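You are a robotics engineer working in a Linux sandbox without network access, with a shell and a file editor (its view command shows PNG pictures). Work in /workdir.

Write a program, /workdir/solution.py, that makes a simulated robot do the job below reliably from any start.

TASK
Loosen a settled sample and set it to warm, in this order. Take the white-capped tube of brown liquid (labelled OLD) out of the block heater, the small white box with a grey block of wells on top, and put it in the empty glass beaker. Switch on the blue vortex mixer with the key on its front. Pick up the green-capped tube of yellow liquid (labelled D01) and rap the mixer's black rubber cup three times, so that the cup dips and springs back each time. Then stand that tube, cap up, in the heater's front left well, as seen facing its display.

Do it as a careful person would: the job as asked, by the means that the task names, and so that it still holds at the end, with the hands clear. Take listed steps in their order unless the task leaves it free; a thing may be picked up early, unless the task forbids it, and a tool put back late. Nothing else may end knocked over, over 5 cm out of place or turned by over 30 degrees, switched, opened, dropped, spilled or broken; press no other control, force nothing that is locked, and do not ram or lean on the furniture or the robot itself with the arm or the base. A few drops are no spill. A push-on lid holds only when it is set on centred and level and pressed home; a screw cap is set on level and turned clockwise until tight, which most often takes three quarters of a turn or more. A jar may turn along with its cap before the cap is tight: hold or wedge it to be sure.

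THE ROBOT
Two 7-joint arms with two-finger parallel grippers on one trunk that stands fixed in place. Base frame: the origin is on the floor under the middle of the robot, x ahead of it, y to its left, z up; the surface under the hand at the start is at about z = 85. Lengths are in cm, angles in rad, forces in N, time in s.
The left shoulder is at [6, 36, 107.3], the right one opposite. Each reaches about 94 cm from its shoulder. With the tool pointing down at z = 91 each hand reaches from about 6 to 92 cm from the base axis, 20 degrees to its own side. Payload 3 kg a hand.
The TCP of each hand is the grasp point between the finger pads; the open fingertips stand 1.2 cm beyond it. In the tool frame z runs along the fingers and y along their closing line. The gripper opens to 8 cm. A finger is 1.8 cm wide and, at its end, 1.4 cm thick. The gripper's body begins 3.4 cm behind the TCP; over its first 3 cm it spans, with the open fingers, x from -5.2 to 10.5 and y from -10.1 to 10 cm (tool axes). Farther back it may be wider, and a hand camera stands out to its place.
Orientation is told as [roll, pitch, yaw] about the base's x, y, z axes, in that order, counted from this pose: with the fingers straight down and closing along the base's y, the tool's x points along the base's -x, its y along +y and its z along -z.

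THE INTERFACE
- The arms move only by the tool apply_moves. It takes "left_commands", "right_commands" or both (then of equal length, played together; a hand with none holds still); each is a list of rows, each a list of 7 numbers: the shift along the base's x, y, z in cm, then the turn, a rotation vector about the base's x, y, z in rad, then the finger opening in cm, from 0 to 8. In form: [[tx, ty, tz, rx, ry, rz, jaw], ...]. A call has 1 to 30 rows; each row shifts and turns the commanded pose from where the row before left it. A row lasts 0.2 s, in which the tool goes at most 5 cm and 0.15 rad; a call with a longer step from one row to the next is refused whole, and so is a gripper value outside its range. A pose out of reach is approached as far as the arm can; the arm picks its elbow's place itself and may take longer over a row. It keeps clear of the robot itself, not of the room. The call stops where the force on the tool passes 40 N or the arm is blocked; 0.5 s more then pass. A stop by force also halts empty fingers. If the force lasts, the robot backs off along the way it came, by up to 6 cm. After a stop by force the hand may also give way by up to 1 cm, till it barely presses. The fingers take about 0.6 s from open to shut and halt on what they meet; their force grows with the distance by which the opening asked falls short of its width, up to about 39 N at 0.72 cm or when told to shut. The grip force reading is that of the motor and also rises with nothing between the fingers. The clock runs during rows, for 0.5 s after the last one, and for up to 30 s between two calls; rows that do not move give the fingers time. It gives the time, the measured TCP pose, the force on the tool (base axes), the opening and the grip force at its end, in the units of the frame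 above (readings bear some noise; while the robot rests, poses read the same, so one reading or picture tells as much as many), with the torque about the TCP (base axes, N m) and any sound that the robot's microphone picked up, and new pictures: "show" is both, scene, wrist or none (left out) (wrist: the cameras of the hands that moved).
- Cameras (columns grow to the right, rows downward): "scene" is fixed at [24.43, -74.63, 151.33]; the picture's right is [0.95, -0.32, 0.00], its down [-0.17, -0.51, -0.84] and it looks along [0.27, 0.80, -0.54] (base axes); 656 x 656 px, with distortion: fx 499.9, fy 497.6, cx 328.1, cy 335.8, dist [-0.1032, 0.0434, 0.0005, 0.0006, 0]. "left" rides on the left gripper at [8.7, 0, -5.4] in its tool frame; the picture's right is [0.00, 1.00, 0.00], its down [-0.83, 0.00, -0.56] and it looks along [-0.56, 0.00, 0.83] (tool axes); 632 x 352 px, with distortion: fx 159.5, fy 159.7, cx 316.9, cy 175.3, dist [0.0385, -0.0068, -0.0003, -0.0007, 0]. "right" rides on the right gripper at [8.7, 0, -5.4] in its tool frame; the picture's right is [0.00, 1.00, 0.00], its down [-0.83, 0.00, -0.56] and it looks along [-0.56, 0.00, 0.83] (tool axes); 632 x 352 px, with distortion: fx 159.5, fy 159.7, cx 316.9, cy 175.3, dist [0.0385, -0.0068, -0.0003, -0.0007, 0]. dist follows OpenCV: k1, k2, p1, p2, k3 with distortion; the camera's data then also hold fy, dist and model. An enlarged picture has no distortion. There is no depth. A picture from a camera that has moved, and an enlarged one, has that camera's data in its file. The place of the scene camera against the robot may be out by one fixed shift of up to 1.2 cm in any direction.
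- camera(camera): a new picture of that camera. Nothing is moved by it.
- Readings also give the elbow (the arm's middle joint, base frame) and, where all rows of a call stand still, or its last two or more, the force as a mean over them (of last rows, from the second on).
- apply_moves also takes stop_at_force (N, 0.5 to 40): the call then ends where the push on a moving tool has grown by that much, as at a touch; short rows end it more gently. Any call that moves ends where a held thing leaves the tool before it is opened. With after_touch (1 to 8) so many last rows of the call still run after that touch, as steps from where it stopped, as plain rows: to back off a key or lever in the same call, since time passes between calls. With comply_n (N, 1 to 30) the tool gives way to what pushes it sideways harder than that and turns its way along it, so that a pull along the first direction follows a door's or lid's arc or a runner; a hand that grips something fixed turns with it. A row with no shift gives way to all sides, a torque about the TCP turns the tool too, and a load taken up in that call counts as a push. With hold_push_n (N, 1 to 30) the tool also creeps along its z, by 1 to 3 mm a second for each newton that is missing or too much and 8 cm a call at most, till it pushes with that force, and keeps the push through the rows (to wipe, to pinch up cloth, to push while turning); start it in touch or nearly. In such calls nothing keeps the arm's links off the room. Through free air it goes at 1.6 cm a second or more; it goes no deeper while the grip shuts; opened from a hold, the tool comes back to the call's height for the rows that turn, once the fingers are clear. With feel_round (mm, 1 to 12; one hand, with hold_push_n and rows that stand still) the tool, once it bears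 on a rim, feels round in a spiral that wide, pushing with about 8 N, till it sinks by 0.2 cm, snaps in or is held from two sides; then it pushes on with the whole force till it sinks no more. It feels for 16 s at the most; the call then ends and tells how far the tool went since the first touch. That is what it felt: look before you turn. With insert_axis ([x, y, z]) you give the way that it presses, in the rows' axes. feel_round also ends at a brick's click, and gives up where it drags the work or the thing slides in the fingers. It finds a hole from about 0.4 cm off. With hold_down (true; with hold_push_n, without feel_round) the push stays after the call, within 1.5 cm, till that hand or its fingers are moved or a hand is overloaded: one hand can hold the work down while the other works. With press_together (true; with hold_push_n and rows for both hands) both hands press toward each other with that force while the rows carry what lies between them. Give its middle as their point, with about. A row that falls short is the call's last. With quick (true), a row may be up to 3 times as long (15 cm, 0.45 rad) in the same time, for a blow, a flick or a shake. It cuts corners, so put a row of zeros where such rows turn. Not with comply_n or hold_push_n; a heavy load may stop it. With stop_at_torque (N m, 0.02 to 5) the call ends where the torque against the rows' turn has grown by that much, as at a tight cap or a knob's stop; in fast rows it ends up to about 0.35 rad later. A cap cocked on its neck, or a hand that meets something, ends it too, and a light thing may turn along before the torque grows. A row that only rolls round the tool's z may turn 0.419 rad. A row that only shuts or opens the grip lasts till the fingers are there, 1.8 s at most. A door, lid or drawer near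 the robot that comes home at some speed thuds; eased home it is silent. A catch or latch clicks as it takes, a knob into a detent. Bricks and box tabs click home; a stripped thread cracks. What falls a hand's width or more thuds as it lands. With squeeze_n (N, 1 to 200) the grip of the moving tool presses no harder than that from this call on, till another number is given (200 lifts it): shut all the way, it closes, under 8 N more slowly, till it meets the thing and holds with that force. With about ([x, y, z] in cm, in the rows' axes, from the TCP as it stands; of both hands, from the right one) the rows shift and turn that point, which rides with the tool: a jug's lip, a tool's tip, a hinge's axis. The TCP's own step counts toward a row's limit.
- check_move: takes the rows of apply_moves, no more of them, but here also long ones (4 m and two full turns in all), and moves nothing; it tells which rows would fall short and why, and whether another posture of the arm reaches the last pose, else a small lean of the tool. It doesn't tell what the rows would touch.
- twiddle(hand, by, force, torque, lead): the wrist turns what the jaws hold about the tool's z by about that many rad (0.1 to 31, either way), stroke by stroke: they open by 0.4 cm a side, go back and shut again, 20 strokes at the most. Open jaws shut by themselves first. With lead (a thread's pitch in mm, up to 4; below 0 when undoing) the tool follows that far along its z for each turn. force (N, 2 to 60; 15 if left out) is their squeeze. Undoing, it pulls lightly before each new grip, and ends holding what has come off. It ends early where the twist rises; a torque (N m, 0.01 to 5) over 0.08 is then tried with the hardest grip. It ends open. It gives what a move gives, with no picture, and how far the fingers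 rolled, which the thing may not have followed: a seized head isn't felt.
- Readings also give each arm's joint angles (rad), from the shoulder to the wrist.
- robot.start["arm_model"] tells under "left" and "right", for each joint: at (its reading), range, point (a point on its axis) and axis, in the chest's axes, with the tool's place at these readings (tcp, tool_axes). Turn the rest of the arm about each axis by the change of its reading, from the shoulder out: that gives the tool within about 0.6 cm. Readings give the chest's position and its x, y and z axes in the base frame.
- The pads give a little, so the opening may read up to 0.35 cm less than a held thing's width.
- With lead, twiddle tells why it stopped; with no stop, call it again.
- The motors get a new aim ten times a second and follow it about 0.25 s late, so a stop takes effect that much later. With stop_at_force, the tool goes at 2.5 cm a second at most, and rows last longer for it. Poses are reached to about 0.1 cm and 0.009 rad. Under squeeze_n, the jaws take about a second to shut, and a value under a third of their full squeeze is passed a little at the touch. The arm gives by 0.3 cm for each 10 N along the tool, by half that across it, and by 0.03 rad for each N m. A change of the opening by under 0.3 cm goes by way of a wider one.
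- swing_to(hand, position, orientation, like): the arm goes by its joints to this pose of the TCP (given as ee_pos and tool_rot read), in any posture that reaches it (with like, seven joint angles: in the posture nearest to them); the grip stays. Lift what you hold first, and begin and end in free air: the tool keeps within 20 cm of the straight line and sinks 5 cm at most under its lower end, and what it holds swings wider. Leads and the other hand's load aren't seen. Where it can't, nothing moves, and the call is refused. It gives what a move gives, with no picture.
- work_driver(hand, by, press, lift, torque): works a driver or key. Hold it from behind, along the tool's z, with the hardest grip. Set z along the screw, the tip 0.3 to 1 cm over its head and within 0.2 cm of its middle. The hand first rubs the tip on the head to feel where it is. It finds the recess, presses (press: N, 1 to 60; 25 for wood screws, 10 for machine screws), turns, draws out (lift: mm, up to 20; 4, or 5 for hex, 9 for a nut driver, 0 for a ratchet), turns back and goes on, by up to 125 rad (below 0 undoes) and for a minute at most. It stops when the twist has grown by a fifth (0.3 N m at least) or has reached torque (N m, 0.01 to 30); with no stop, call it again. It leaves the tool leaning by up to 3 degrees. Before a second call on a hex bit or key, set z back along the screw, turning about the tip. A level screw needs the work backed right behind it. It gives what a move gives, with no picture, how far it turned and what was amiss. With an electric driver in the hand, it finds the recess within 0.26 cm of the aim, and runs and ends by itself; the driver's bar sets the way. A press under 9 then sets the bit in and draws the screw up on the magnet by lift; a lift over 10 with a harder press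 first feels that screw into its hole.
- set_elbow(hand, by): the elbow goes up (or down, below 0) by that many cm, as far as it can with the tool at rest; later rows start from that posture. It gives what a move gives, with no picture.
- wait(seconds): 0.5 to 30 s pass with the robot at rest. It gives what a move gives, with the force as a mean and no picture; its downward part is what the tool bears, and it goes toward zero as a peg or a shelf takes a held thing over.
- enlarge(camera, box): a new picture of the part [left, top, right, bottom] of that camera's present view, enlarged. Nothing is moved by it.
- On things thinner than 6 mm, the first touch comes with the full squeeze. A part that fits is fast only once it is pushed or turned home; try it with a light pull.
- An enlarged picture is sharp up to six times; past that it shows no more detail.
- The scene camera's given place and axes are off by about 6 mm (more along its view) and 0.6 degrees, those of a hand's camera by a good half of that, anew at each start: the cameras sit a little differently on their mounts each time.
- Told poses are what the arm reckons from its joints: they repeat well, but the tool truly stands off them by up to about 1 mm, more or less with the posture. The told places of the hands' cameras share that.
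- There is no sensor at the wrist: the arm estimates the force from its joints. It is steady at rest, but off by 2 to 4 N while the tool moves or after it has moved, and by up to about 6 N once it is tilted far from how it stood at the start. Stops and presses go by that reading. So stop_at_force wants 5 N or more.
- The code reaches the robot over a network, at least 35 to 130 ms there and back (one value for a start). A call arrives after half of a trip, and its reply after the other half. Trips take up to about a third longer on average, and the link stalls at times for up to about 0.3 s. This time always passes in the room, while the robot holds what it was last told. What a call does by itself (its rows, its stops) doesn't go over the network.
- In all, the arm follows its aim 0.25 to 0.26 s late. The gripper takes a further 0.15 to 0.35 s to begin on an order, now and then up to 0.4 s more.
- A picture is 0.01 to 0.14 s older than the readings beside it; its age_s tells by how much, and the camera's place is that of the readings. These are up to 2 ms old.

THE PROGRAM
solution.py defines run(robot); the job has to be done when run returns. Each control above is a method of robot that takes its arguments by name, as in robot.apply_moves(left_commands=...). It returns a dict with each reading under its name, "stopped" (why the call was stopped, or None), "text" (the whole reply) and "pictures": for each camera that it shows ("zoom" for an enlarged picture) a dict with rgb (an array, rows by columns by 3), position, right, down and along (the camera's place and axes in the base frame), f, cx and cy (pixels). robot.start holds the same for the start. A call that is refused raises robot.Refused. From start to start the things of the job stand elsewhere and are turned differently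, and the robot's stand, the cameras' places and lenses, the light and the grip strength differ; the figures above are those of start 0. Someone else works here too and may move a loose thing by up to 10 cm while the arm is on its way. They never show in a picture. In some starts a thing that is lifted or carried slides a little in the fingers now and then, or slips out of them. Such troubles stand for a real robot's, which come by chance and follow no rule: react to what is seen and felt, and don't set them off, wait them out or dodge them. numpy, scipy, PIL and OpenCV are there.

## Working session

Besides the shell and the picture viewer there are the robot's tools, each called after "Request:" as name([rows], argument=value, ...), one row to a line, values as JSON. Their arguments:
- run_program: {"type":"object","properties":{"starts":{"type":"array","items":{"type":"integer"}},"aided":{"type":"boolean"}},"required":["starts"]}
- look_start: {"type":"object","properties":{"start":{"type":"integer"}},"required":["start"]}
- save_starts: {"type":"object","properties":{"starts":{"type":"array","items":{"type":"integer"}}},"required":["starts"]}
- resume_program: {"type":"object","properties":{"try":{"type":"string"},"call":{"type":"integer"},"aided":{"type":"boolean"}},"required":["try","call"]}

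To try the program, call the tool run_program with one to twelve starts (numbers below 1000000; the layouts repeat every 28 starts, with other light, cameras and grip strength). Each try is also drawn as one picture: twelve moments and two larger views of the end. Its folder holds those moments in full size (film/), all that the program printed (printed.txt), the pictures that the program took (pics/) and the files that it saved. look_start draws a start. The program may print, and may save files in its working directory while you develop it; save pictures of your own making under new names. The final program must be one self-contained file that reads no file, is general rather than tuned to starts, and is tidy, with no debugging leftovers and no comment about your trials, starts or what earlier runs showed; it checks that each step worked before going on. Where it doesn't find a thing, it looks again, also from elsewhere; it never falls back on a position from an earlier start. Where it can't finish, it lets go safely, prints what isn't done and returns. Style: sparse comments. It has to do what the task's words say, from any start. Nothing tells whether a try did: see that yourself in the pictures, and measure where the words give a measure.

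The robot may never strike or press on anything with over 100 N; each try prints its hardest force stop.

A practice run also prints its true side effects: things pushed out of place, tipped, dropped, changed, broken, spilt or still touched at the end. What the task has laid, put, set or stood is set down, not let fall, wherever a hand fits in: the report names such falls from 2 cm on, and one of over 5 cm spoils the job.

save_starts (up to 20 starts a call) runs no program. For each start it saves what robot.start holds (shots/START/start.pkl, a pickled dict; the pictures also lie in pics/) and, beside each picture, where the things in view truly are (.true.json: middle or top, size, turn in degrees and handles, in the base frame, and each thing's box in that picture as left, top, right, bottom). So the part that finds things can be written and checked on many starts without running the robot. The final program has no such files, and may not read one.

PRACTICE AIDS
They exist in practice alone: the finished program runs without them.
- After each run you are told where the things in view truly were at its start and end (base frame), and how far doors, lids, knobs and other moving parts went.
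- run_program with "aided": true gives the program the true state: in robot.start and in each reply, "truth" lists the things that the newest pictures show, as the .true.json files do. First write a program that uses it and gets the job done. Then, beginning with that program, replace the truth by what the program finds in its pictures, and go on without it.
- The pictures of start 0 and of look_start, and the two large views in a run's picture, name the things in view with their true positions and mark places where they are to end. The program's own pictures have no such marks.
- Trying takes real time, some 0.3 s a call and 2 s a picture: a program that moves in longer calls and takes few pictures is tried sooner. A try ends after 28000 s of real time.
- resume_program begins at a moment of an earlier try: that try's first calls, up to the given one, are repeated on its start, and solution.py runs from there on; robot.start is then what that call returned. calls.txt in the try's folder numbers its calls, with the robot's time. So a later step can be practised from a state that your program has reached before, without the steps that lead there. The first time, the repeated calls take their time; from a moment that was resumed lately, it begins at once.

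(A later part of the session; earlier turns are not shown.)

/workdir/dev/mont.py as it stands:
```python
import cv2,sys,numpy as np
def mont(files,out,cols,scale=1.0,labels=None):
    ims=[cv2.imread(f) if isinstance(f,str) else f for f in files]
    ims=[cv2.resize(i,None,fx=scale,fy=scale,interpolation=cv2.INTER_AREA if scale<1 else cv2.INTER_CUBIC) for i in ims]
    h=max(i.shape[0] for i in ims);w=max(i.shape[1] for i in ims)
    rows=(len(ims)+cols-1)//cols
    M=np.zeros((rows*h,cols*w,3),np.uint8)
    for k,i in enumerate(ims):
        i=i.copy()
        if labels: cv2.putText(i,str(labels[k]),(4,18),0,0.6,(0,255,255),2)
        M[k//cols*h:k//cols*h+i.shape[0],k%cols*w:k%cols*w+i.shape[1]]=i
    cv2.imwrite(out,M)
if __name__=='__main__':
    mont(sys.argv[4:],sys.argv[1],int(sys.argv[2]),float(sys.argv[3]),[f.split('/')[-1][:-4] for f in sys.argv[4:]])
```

View /workdir/dev/m0.png

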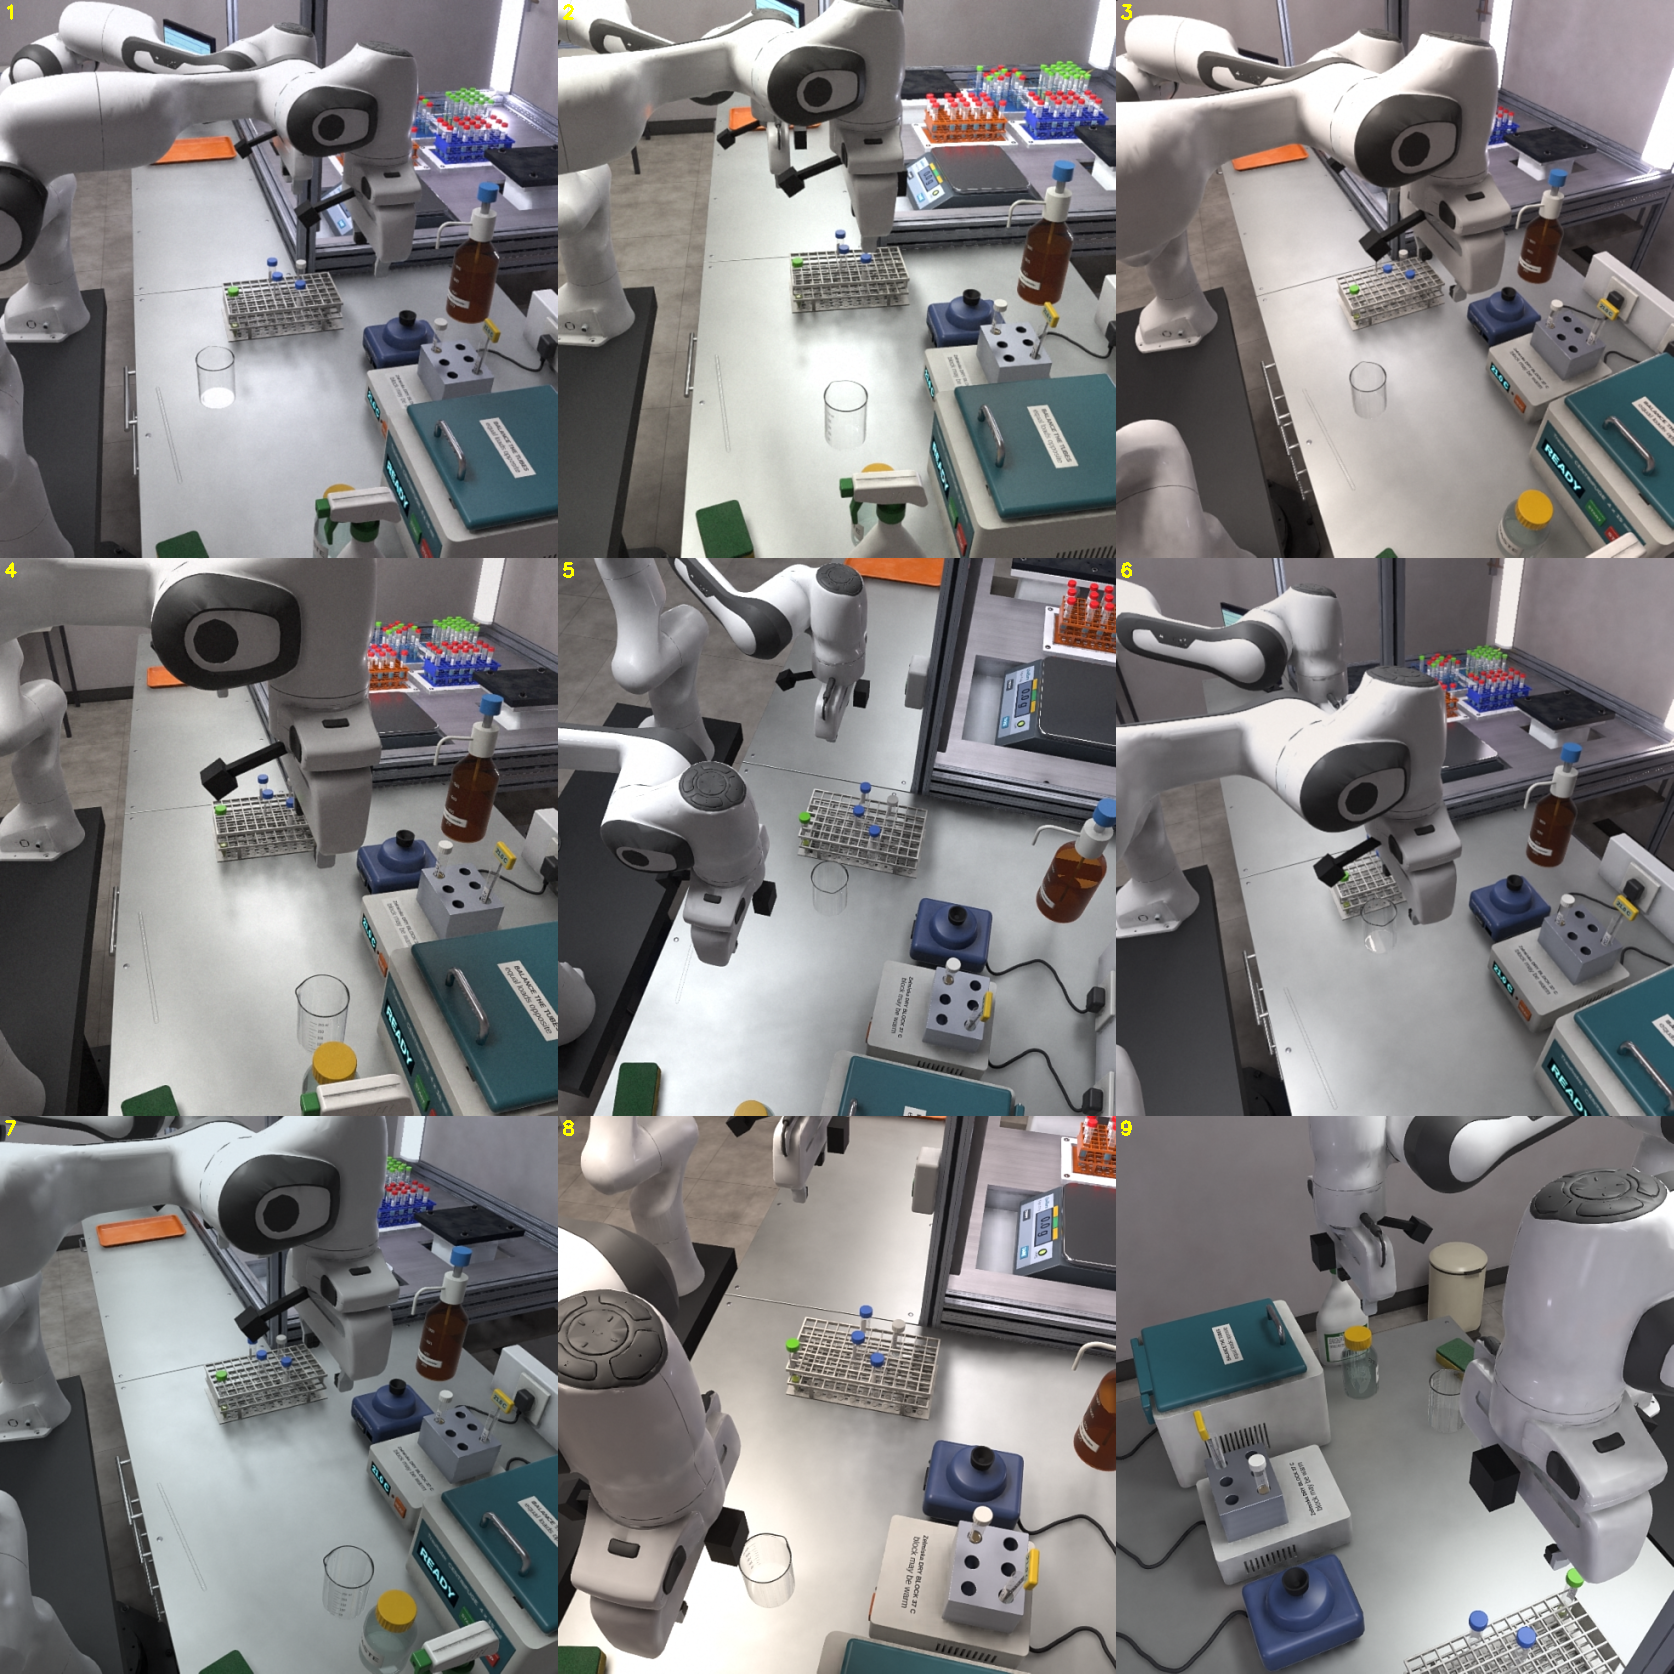

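View /workdir/dev/m1.png

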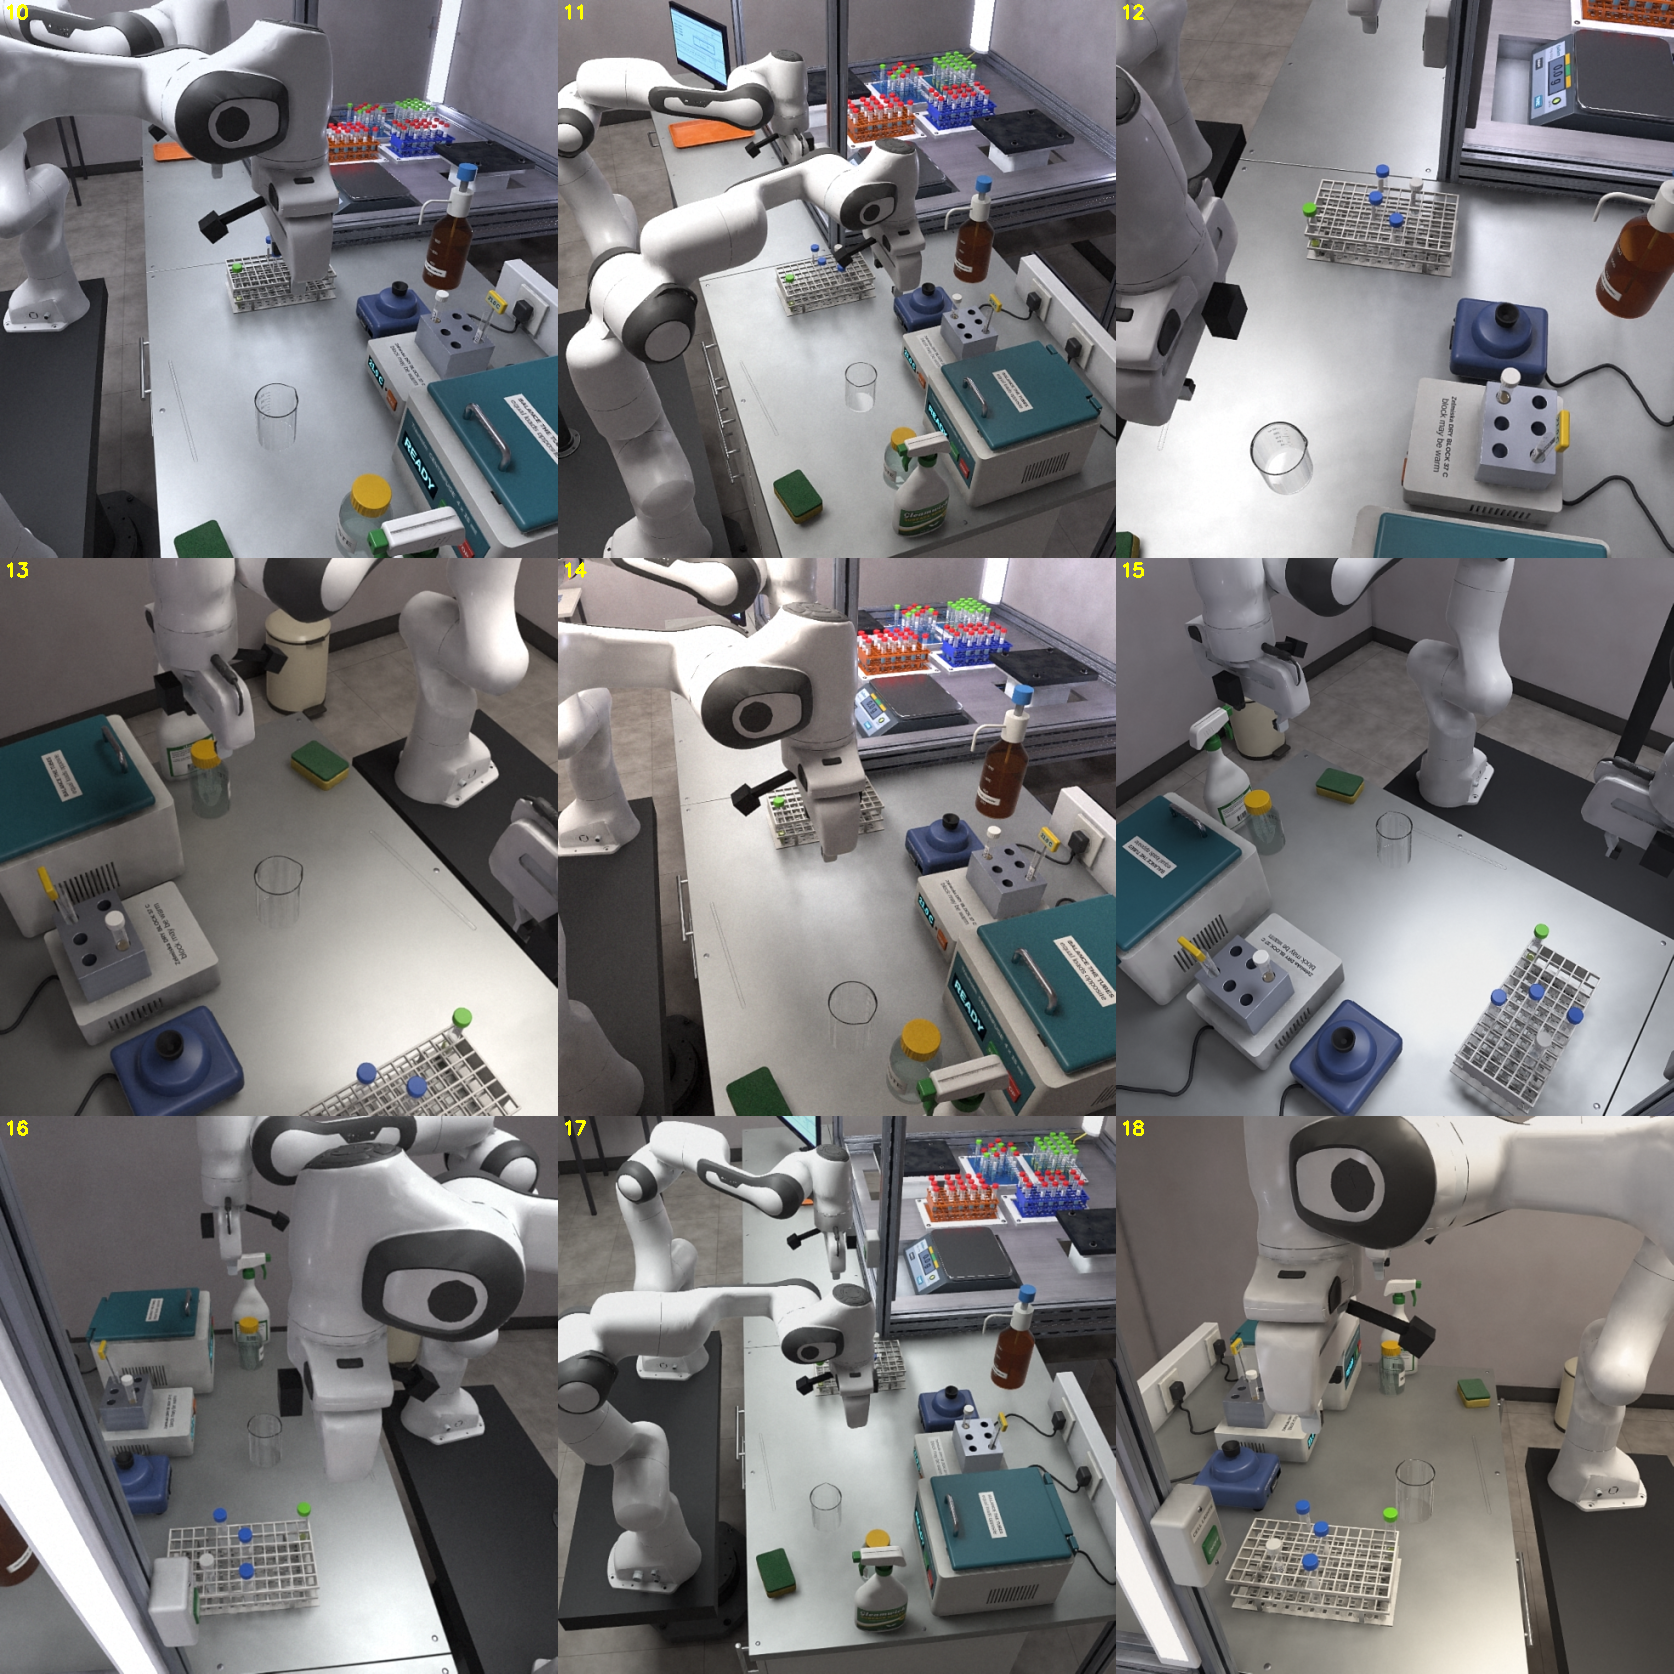

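View /workdir/dev/m2.png

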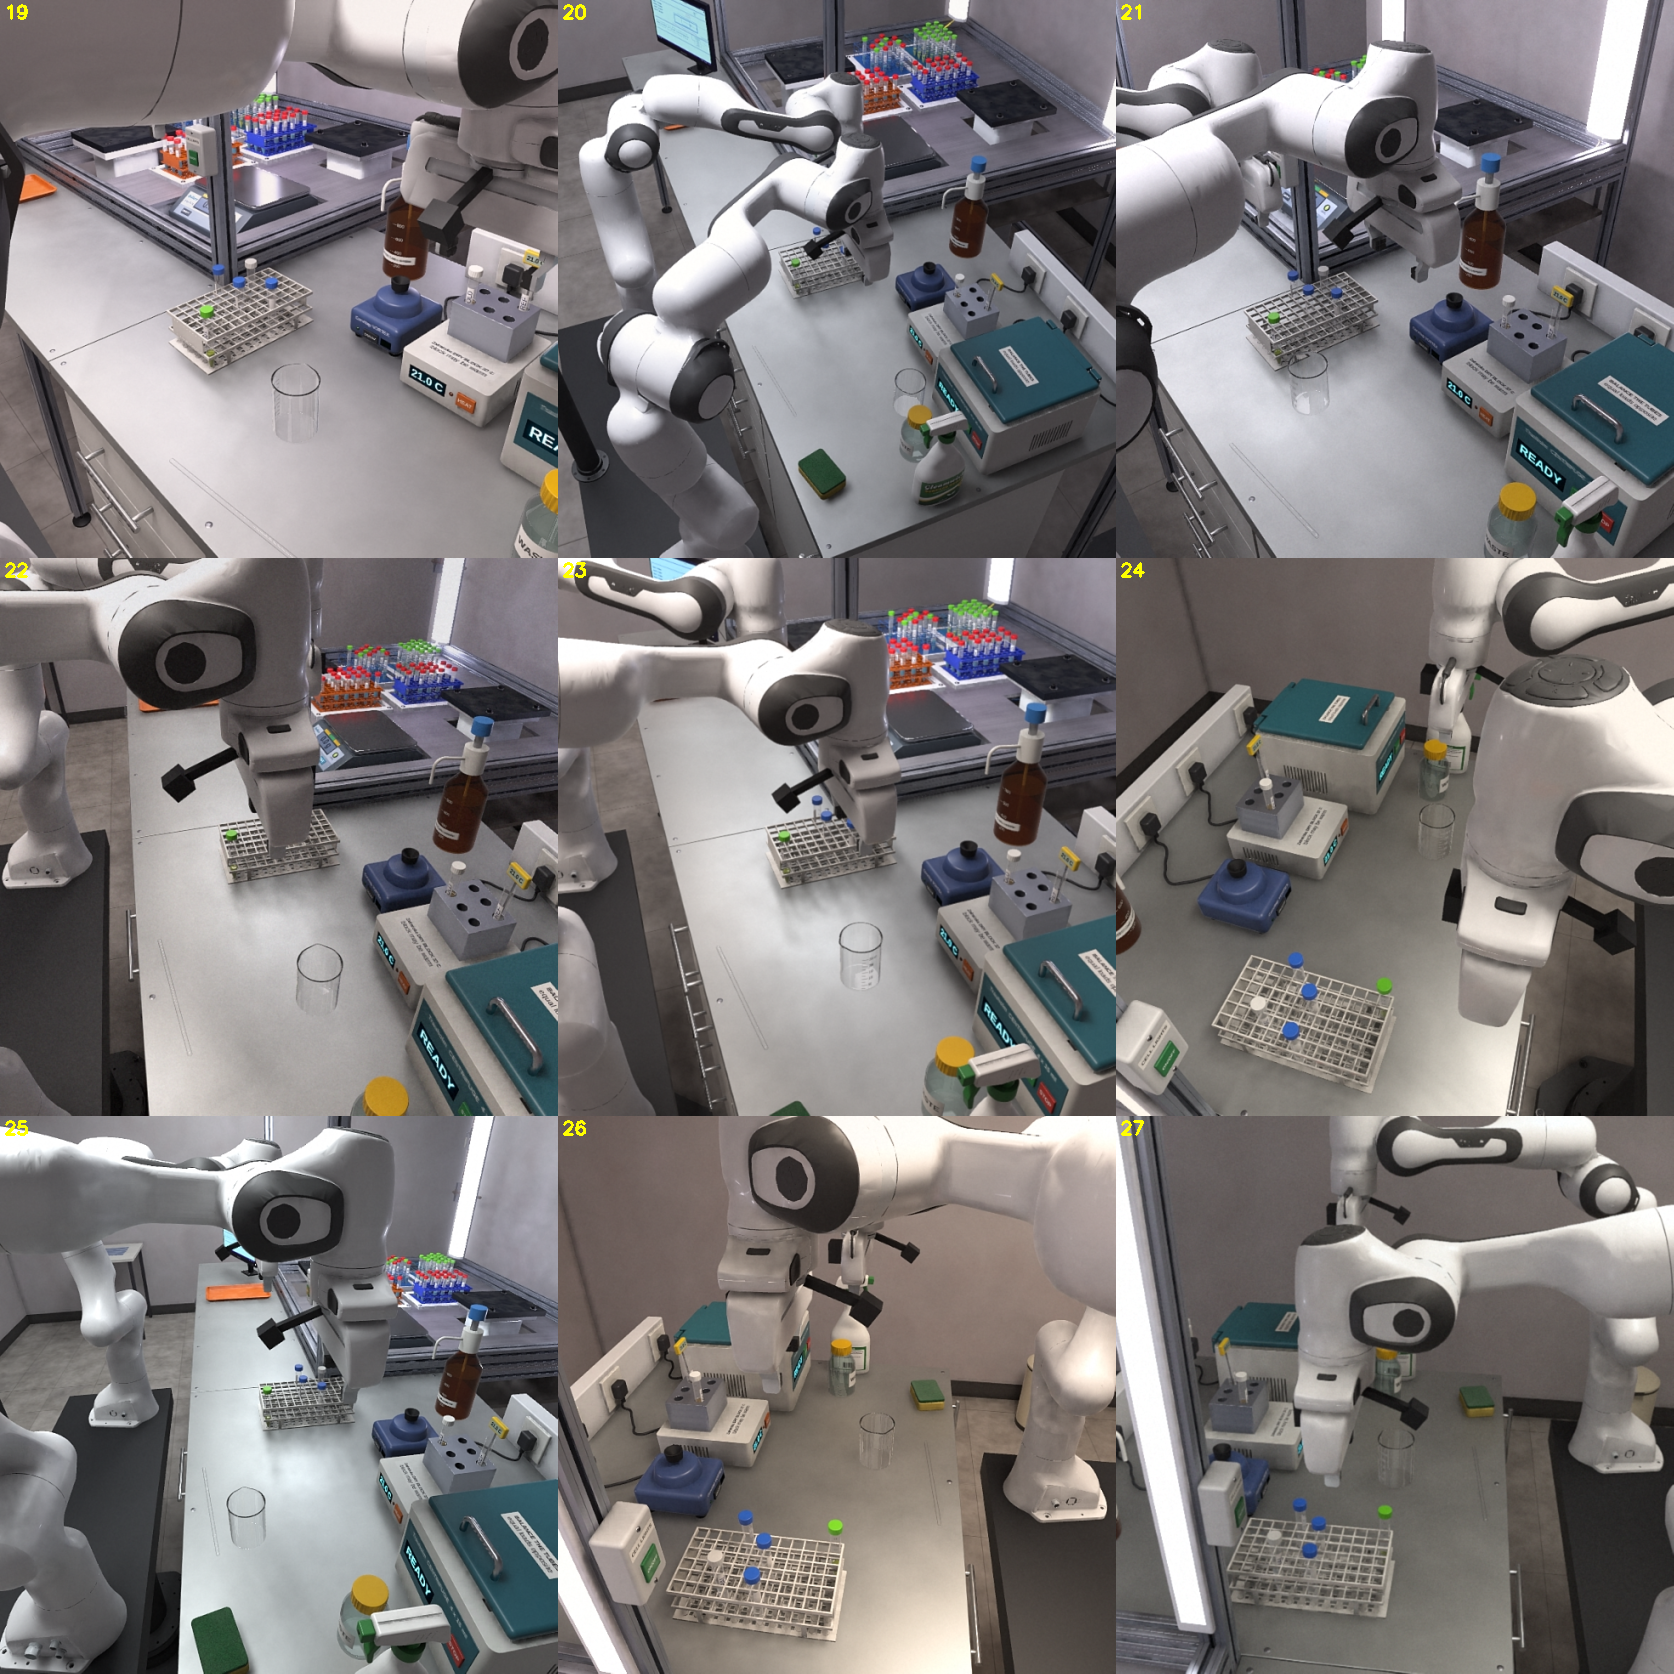

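```bash
cd /workdir; cat > dev/base0.py <<'E'
import numpy as np, cv2, pickle
from scipy.spatial.transform import Rotation as Rot
R0=np.diag([-1.,1,-1])
def ori(yaw,tilt,spin=0):
    return Rot.from_euler('z',yaw,degrees=True).as_matrix()@Rot.from_euler('y',-tilt,degrees=True).as_matrix()@Rot.from_euler('z',spin,degrees=True).as_matrix()@R0
class B:
    def __init__(s,robot):
        s.r=robot; s.st=robot.start; s.jaw={'left':8,'right':8}; s.log=[]
    def pose(s,h):
        return np.array(s.st[h+'_ee_pos'],float),Rot.from_euler('xyz',s.st[h+'_tool_rot']).as_matrix()@R0
    def rows(s,h,rows,**k):
        s.st=s.r.apply_moves(**{h+'_commands':[list(map(float,r)) for r in rows]},**k)
        print('  ',h,s.st['time_s'],s.st[h+'_ee_pos'],s.st[h+'_tool_rot'],'F',s.st[h+'_wrist_force'],'T',s.st[h+'_torque'],'o',s.st[h+'_opening'],s.st[h+'_finger_force'],s.st['stopped'],{k:v for k,v in s.st.items() if 'sound' in k})
        return s.st
    def go(s,h,p,R=None,step=3,**k):
        p0,Rc=s.pose(h)
        if R is None: R=Rc
        d=np.array(p)-p0; w=Rot.from_matrix(R@Rc.T).as_rotvec()
        n=int(max(1,np.ceil(np.linalg.norm(d)/step),np.ceil(np.linalg.norm(w)/0.12)))
        rows=[[*(d/n),*(w/n),s.jaw[h]]]*n
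        for i in range(0,n,30): s.rows(h,rows[i:i+30],**k)
        return s.st
    def grip(s,h,j,**k):
        s.jaw[h]=j
        return s.rows(h,[[0,0,0,0,0,0,j]],**k)
    def cam(s,c,name=None):
        r=s.r.camera(camera=c); p=r['pictures'][c]; s.log.append((name,c,p,{k:v for k,v in s.st.items() if k!='pictures'},r.get('truth'))); return p
    def zoom(s,c,box,name=None):
        r=s.r.enlarge(camera=c,box=[int(round(b)) for b in box]); p=r['pictures']['zoom']; s.log.append((name,c,p,{k:v for k,v in s.st.items() if k!='pictures'},r.get('truth'))); return p
    def zat(s,c,pic,P,rad,name=None):
        u,v=proj(pic,P); r=pic['f']*rad/np.dot(np.array(P)-pic['position'],pic['along'])
        H,W=pic['rgb'].shape[:2]
        return s.zoom(c,[max(0,u-r),max(0,v-r),min(W,u+r),min(H,v+r)],name)
    def save(s): pickle.dump(s.log,open('log.pkl','wb'))
def proj(p,P):
    d=np.array(P,float)-p['position']; x,y,z=d@p['right'],d@p['down'],d@p['along']; x/=z;y/=z
    k=p.get('dist',[0]*5); r2=x*x+y*y; g=1+k[0]*r2+k[1]*r2*r2
    return p['f']*(x*g+2*k[2]*x*y+k[3]*(r2+2*x*x))+p['cx'],p.get('fy',p['f'])*(y*g+k[2]*(r2+2*y*y)+2*k[3]*x*y)+p['cy']
E
cat > dev/e1.py <<'E'
def run(robot):
    b=B(robot); h='right'
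    b.go(h,[58,-20,108],ori(0,20))
    print(b.st['text']); print(b.st.keys())
    p=b.cam(h,'a'); z=b.zat(h,p,[75,-25,96],14,'heater'); print({k:(v.shape if k=='rgb' else v) for k,v in z.items()})
    b.zat(h,p,[76,-8.5,90],10,'mixer')
    b.go(h,[60,-8.5,97],ori(0,20))
    p=b.cam(h,'b'); b.zat(h,p,[72,-8.5,90],9,'mixer')
    s=b.cam('scene'); b.zat('scene',s,[58,-8.5,104],18,'hand')
    b.go(h,[60,-12,108],ori(0,20))
    b.go(h,[72,-24,106],ori(10,45))
    p=b.cam(h,'c'); b.zat(h,p,[79,-25,101],8,'block')
    s=b.cam('scene'); b.zat('scene',s,[70,-24,106],18,'hand')
    b.go(h,[55,-20,112],ori(10,30))
    b.go(h,[40,0,104],ori(45,35))
    p=b.cam(h,'d'); b.zat(h,p,[46.1,5.8,92],8,'green')
    b.go(h,[44,-20,110],ori(0,0))
    p=b.cam(h,'e'); b.zat(h,p,[37.8,-17.6,92],8,'beaker')
    b.save()
E
cat dev/base0.py dev/e1.py > solution.py
```

```text
(no output)
```

Request:
run_program(starts=[0], aided=true)

```text
start 0: the program ran to its end; ended at 16 s after 22 calls; force stops 0; side effects: none; picture: runs/003_start0/film.png
truly, at the start (base frame, cm): waste tube middle [78.0, -22.5, 98.5], turned -90.0 degrees; lab beaker middle [37.8, -17.6, 89.7], turned -85.0 degrees; vortex mixer key middle [70.9, -8.5, 87.6], slid to -0.0 (shut 0.0, open 0.2); test tube middle [46.1, 5.8, 91.2], turned -90.0 degrees; vortex cup middle [78.0, -8.5, 95.5], slid to -0.0 (shut 0.0, open 0.3); front left heater well top [78.0, -22.5, 92.6], turned -90.0 degrees; cell light button middle [60.8, 29.0, 114.0], slid to -0.0 (shut 0.0, open 0.2); tube cap middle [56.0, 16.2, 96.7], turned -140.0 degrees; tube cap middle [56.0, 10.0, 96.7], turned -118.0 degrees; tube cap middle [46.1, 5.8, 96.7], turned -90.0 degrees; tube cap middle [62.0, 14.1, 96.7],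 turned -136.0 degrees; tube cap middle [60.0, 5.8, 96.7], turned -43.0 degrees; empty tube middle [56.0, 16.2, 91.2], turned -140.0 degrees; empty tube middle [56.0, 10.0, 91.2], turned -118.0 degrees; balance tube middle [62.0, 14.1, 91.2], turned -136.0 degrees; empty tube middle [60.0, 5.8, 91.2], turned -43.0 degrees
truly, at the end (base frame, cm): waste tube middle [78.0, -22.5, 98.5], turned -90.0 degrees; lab beaker middle [37.8, -17.6, 89.7], turned -85.0 degrees; vortex mixer key middle [70.9, -8.5, 87.6], slid to -0.0 (shut 0.0, open 0.2); test tube middle [46.1, 5.8, 91.2], turned -90.0 degrees; vortex cup middle [78.0, -8.5, 95.5], slid to -0.0 (shut 0.0, open 0.3); front left heater well top [78.0, -22.5, 92.6], turned -90.0 degrees; cell light button middle [60.8, 29.0, 114.0], slid to -0.0 (shut 0.0, open 0.2); tube cap middle [56.0, 16.2, 96.7], turned -140.0 degrees; tube cap middle [56.0, 10.0, 96.7], turned -118.0 degrees; tube cap middle [46.1, 5.8, 96.7], turned -90.0 degrees; tube cap middle [62.0, 14.1, 96.7], turned -136.0 degrees; tube cap middle [60.0, 5.8, 96.7], turned -43.0 degrees; empty tube middle [56.0, 16.2, 91.2], turned -140.0 degrees; empty tube middle [56.0, 10.0, 91.2], turned -118.0 degrees; balance tube middle [62.0, 14.1, 91.2], turned -136.0 degrees; stirring rod middle [30.5, -20.0, 85.3], turned -84.0 degrees
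truly, parts that move: vortex mixer key slides from 0 (shut) to 2 (open) mm: -0 at the start, -0 to -0 on the way, -0 at the end; vortex cup slides from 0 (shut) to 3 (open) mm: -0 at the start, -0 to -0 on the way, -0 at the end; cell light button slides from 0 (shut) to 2 (open) mm: -0 at the start, -0 to -0 on the way, -0 at the end; heater key slides from 0 (shut) to 2 (open) mm: -0 at the start, -0 to -0 on the way, -0 at the end
   right 2.0 [57.99, -19.93, 107.98] [0.0, -0.344, 0.0] F [-1.4, 1.2, -0.3] T [-0.1, -0.2, 0.01] o 7.99 0.0 None {}
time_s: 2.0
left_ee_pos: [49.37, 16.22, 115.98]
left_tool_rot: [0.0, 0.0, 0.002]
left_wrist_force: [-0.5, -1.4, -0.8]
left_torque: [0.16, 0.0, 0.06]
left_opening: 7.99
left_finger_force: 0.0
left_joint angles: [0.251, -0.267, 0.159, 2.129, 0.044, 1.276, 0.393]
left_elbow: [5.21, 34.89, 139.9]
right_ee_pos: [57.99, -19.93, 107.98]
right_tool_rot: [0.0, -0.344, 0.0]
right_wrist_force: [-1.4, 1.2, -0.3]
right_torque: [-0.1, -0.2, 0.01]
right_opening: 7.99
right_finger_force: 0.0
right_joint angles: [0.063, -0.162, 0.251, 2.334, -0.11, 0.642, 0.394]
right_elbow: [8.69, -33.81, 139.81]
right joints allow a turn about the tool's z of: [1.745, -4.014]
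chest position: [-0.03, -0.01, 107.28]
chest axes: [[1.0, 0.0, 0.0002], [0.0, 1.0, 0.0], [-0.0002, 0.0, 1.0]]
dict_keys(['stopped', 'text', 'time_s', 'left_ee_pos', 'left_tool_rot', 'left_wrist_force', 'left_torque', 'left_opening', 'left_finger_force', 'left_joint angles', 'left_elbow', 'right_ee_pos', 'right_tool_rot', 'right_wrist_force', 'right_torque', 'right_opening', 'right_finger_force', 'right_joint angles', 'right_elbow', "right joints allow a turn about the tool's z of", 'chest position', 'chest axes', 'truth', 'pictures'])
{'position': array([ 48.07, -19.87, 109.98]), 'right': array([-0.0015,  1.    , -0.0011]), 'down': array([0.59  , 0.0018, 0.8074]), 'along': array([ 8.074e-01,  6.000e-04, -5.900e-01]), 'f': 380.3, 'cx': 379.5, 'cy': 119.1, 'age_s': 0.04, 'rgb': (351, 632, 3)}
   right 4.0 [59.94, -8.42, 96.98] [-0.004, -0.353, 0.0] F [-0.9, -0.6, -0.8] T [0.21, -0.16, 0.1] o 7.99 0.1 None {}
   right 5.7 [60.08, -12.03, 108.07] [0.005, -0.347, 0.002] F [0.0, 0.2, -1.5] T [-0.01, 0.01, 0.01] o 7.99 0.1 None {}
   right 7.6 [72.01, -24.09, 105.93] [0.0, -0.787, 0.169] F [-0.3, 0.8, -3.6] T [0.04, -0.23, -0.18] o 7.99 0.0 None {}
   right 9.9 [54.98, -20.03, 112.03] [-0.002, -0.524, 0.178] F [-1.4, -0.9, -3.4] T [0.23, -0.31, 0.06] o 7.99 0.1 None {}
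   right 12.2 [40.08, 0.02, 104.0] [-0.005, -0.609, 0.789] F [0.5, 0.8, -2.0] T [0.04, 0.03, 0.05] o 7.99 0.0 None {}
   right 15.5 [44.03, -19.82, 110.08] [0.002, -0.006, -0.005] F [0.2, 0.4, -0.2] T [-0.01, -0.03, -0.02] o 7.99 0.0 None {}
```

```bash
cd /workdir; ls runs/003_start0 runs/003_start0/pics | tr '\n' ' '; cat runs/003_start0/calls.txt | head -5; python3 dev/mont.py dev/m.png 3 1 $(ls runs/003_start0/pics/*.png | grep -v 000_ | grep -v scene| head -20)
```

```text
runs/003_start0: calls.txt film film.png log.pkl pics printed.txt solution.py  runs/003_start0/pics: 000_left.json 000_left.png 000_right.json 000_right.png 000_scene.json 000_scene.png 002_right.json 002_right.png 003_zoom.json 003_zoom.png 004_zoom.json 004_zoom.png 006_right.json 006_right.png 007_zoom.json 007_zoom.png 008_scene.json 008_scene.png 009_zoom.json 009_zoom.png 012_right.json 012_right.png 013_zoom.json 013_zoom.png 014_scene.json 014_scene.png 015_zoom.json 015_zoom.png 018_right.json 018_right.png 019_zoom.json 019_zoom.png 022_right.json 022_right.png 023_zoom.json 023_zoom.png 1 2.0 s apply_moves
2 2.0 s camera
3 2.1 s enlarge
4 2.2 s enlarge
5 4.0 s apply_moves
```

View /workdir/dev/m.png

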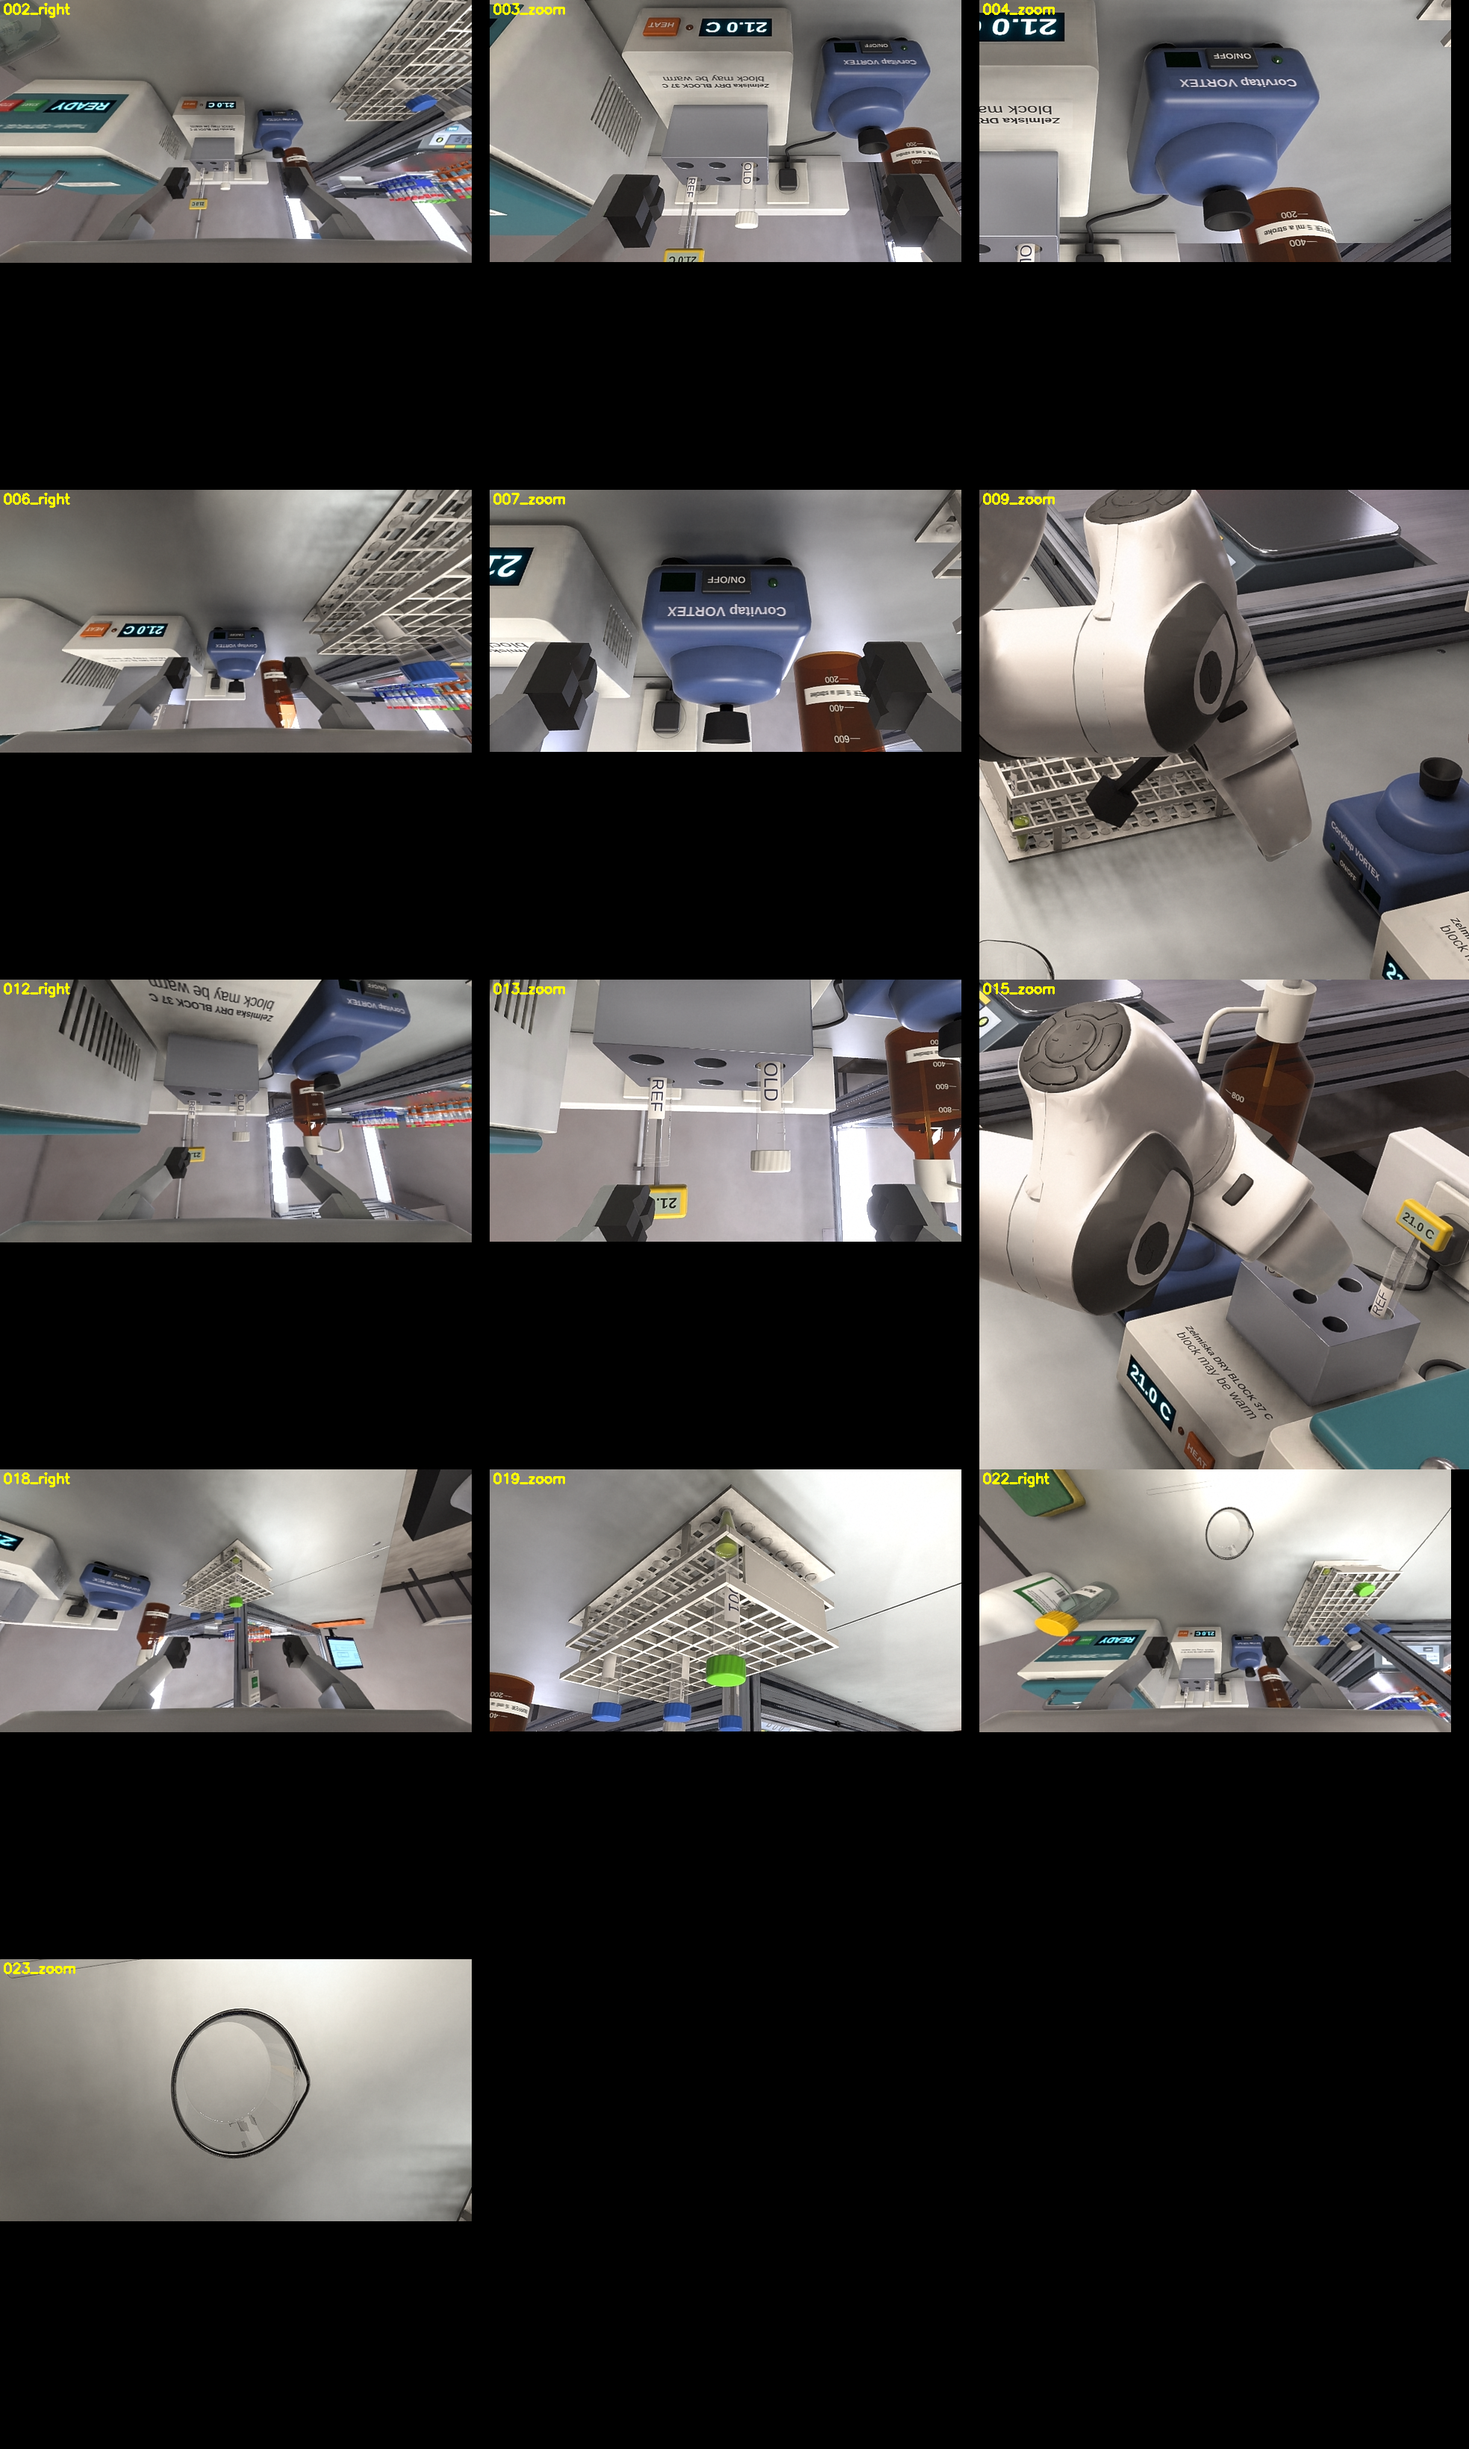

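```bash
cd /workdir; cat > dev/t.py <<'E'
import pickle,numpy as np,cv2
from base0 import *
np.set_printoptions(precision=3,suppress=True,linewidth=200)
ims=[]
for s in range(0,28,3):
    d=pickle.load(open(f'../shots/{s}/start.pkl','rb'))
    for h in ['left','right']:
        p=d['pictures'][h]; R=Rot.from_euler('xyz',d[h+'_tool_rot']).as_matrix()@R0
        print(s,h,R.T@(p['position']-d[h+'_ee_pos']),R.T@p['along'],R.T@p['right'],p['f'],p['fy'],p['cx'],p['cy'],p['dist'][:2],p['rgb'].shape)
        ims.append(p['rgb'][::-1,::-1,::-1])
from mont import mont
mont(ims[:12],'m.png',3,0.85)
E
cd dev; python3 t.py
```

```text
0 left [ 8.62   0.007 -5.34 ] [-0.561 -0.     0.828] [0.    1.    0.001] 159.5 159.7 316.9 175.3 [ 0.038 -0.007] (352, 632, 3)
0 right [ 8.66  0.1  -5.31] [-0.562  0.     0.827] [0.002 1.    0.001] 159.5 159.7 316.9 175.3 [ 0.038 -0.007] (352, 632, 3)
3 left [ 8.66  -0.057 -5.35 ] [-0.562  0.     0.827] [0.001 1.    0.   ] 159.5 159.7 316.9 175.3 [ 0.038 -0.007] (352, 632, 3)
3 right [ 8.59 -0.01 -5.33] [-0.562  0.     0.827] [0.001 1.    0.   ] 159.5 159.7 316.9 175.3 [ 0.038 -0.007] (352, 632, 3)
6 left [ 8.61  -0.006 -5.31 ] [-0.561  0.     0.828] [-0.002  1.    -0.002] 159.5 159.7 316.9 175.3 [ 0.038 -0.007] (352, 632, 3)
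6 right [ 8.62   0.041 -5.31 ] [-0.562 -0.     0.827] [-0.001  1.    -0.   ] 159.5 159.7 316.9 175.3 [ 0.038 -0.007] (352, 632, 3)
9 left [ 8.66 -0.04 -5.35] [-0.562  0.001  0.827] [ 0.001  1.    -0.001] 159.5 159.7 316.9 175.3 [ 0.038 -0.007] (352, 632, 3)
9 right [ 8.59  -0.057 -5.3  ] [-0.562  0.002  0.827] [ 0.002  1.    -0.001] 159.5 159.7 316.9 175.3 [ 0.038 -0.007] (352, 632, 3)
12 left [ 8.67 -0.05 -5.14] [-0.562 -0.     0.827] [0.001 1.    0.001] 159.5 159.7 316.9 175.3 [ 0.038 -0.007] (352, 632, 3)
12 right [ 8.61  0.   -5.31] [-0.562  0.     0.827] [0.001 1.    0.001] 159.5 159.7 316.9 175.3 [ 0.038 -0.007] (352, 632, 3)
15 left [ 8.7  -0.05 -5.34] [-0.563 -0.001  0.826] [-0.001  1.     0.   ] 159.5 159.7 316.9 175.3 [ 0.038 -0.007] (352, 632, 3)
15 right [ 8.62 -0.02 -5.29] [-0.564 -0.001  0.826] [-0.001  1.    -0.   ] 159.5 159.7 316.9 175.3 [ 0.038 -0.007] (352, 632, 3)
18 left [ 8.65 -0.03 -5.32] [-0.563  0.     0.827] [-0.     1.    -0.001] 159.5 159.7 316.9 175.3 [ 0.038 -0.007] (352, 632, 3)
18 right [ 8.63   0.057 -5.283] [-0.563  0.     0.826] [-0.  1. -0.] 159.5 159.7 316.9 175.3 [ 0.038 -0.007] (352, 632, 3)
21 left [ 8.68  0.02 -5.33] [-0.562  0.     0.827] [-0.  1. -0.] 159.5 159.7 316.9 175.3 [ 0.038 -0.007] (352, 632, 3)
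21 right [ 8.73  -0.003 -5.3  ] [-0.562  0.001  0.827] [-0.001  1.    -0.001] 159.5 159.7 316.9 175.3 [ 0.038 -0.007] (352, 632, 3)
24 left [ 8.63  0.   -5.34] [-0.562 -0.     0.827] [-0.001  1.    -0.001] 159.5 159.7 316.9 175.3 [ 0.038 -0.007] (352, 632, 3)
24 right [ 8.63   0.037 -5.32 ] [-0.562 -0.     0.827] [-0.001  1.    -0.001] 159.5 159.7 316.9 175.3 [ 0.038 -0.007] (352, 632, 3)
27 left [ 8.63  0.05 -5.33] [-0.562  0.001  0.827] [ 0.001  1.    -0.001] 159.5 159.7 316.9 175.3 [ 0.038 -0.007] (352, 632, 3)
27 right [ 8.7   0.07 -5.31] [-0.562  0.001  0.827] [ 0.     1.    -0.001] 159.5 159.7 316.9 175.3 [ 0.038 -0.007] (352, 632, 3)
```

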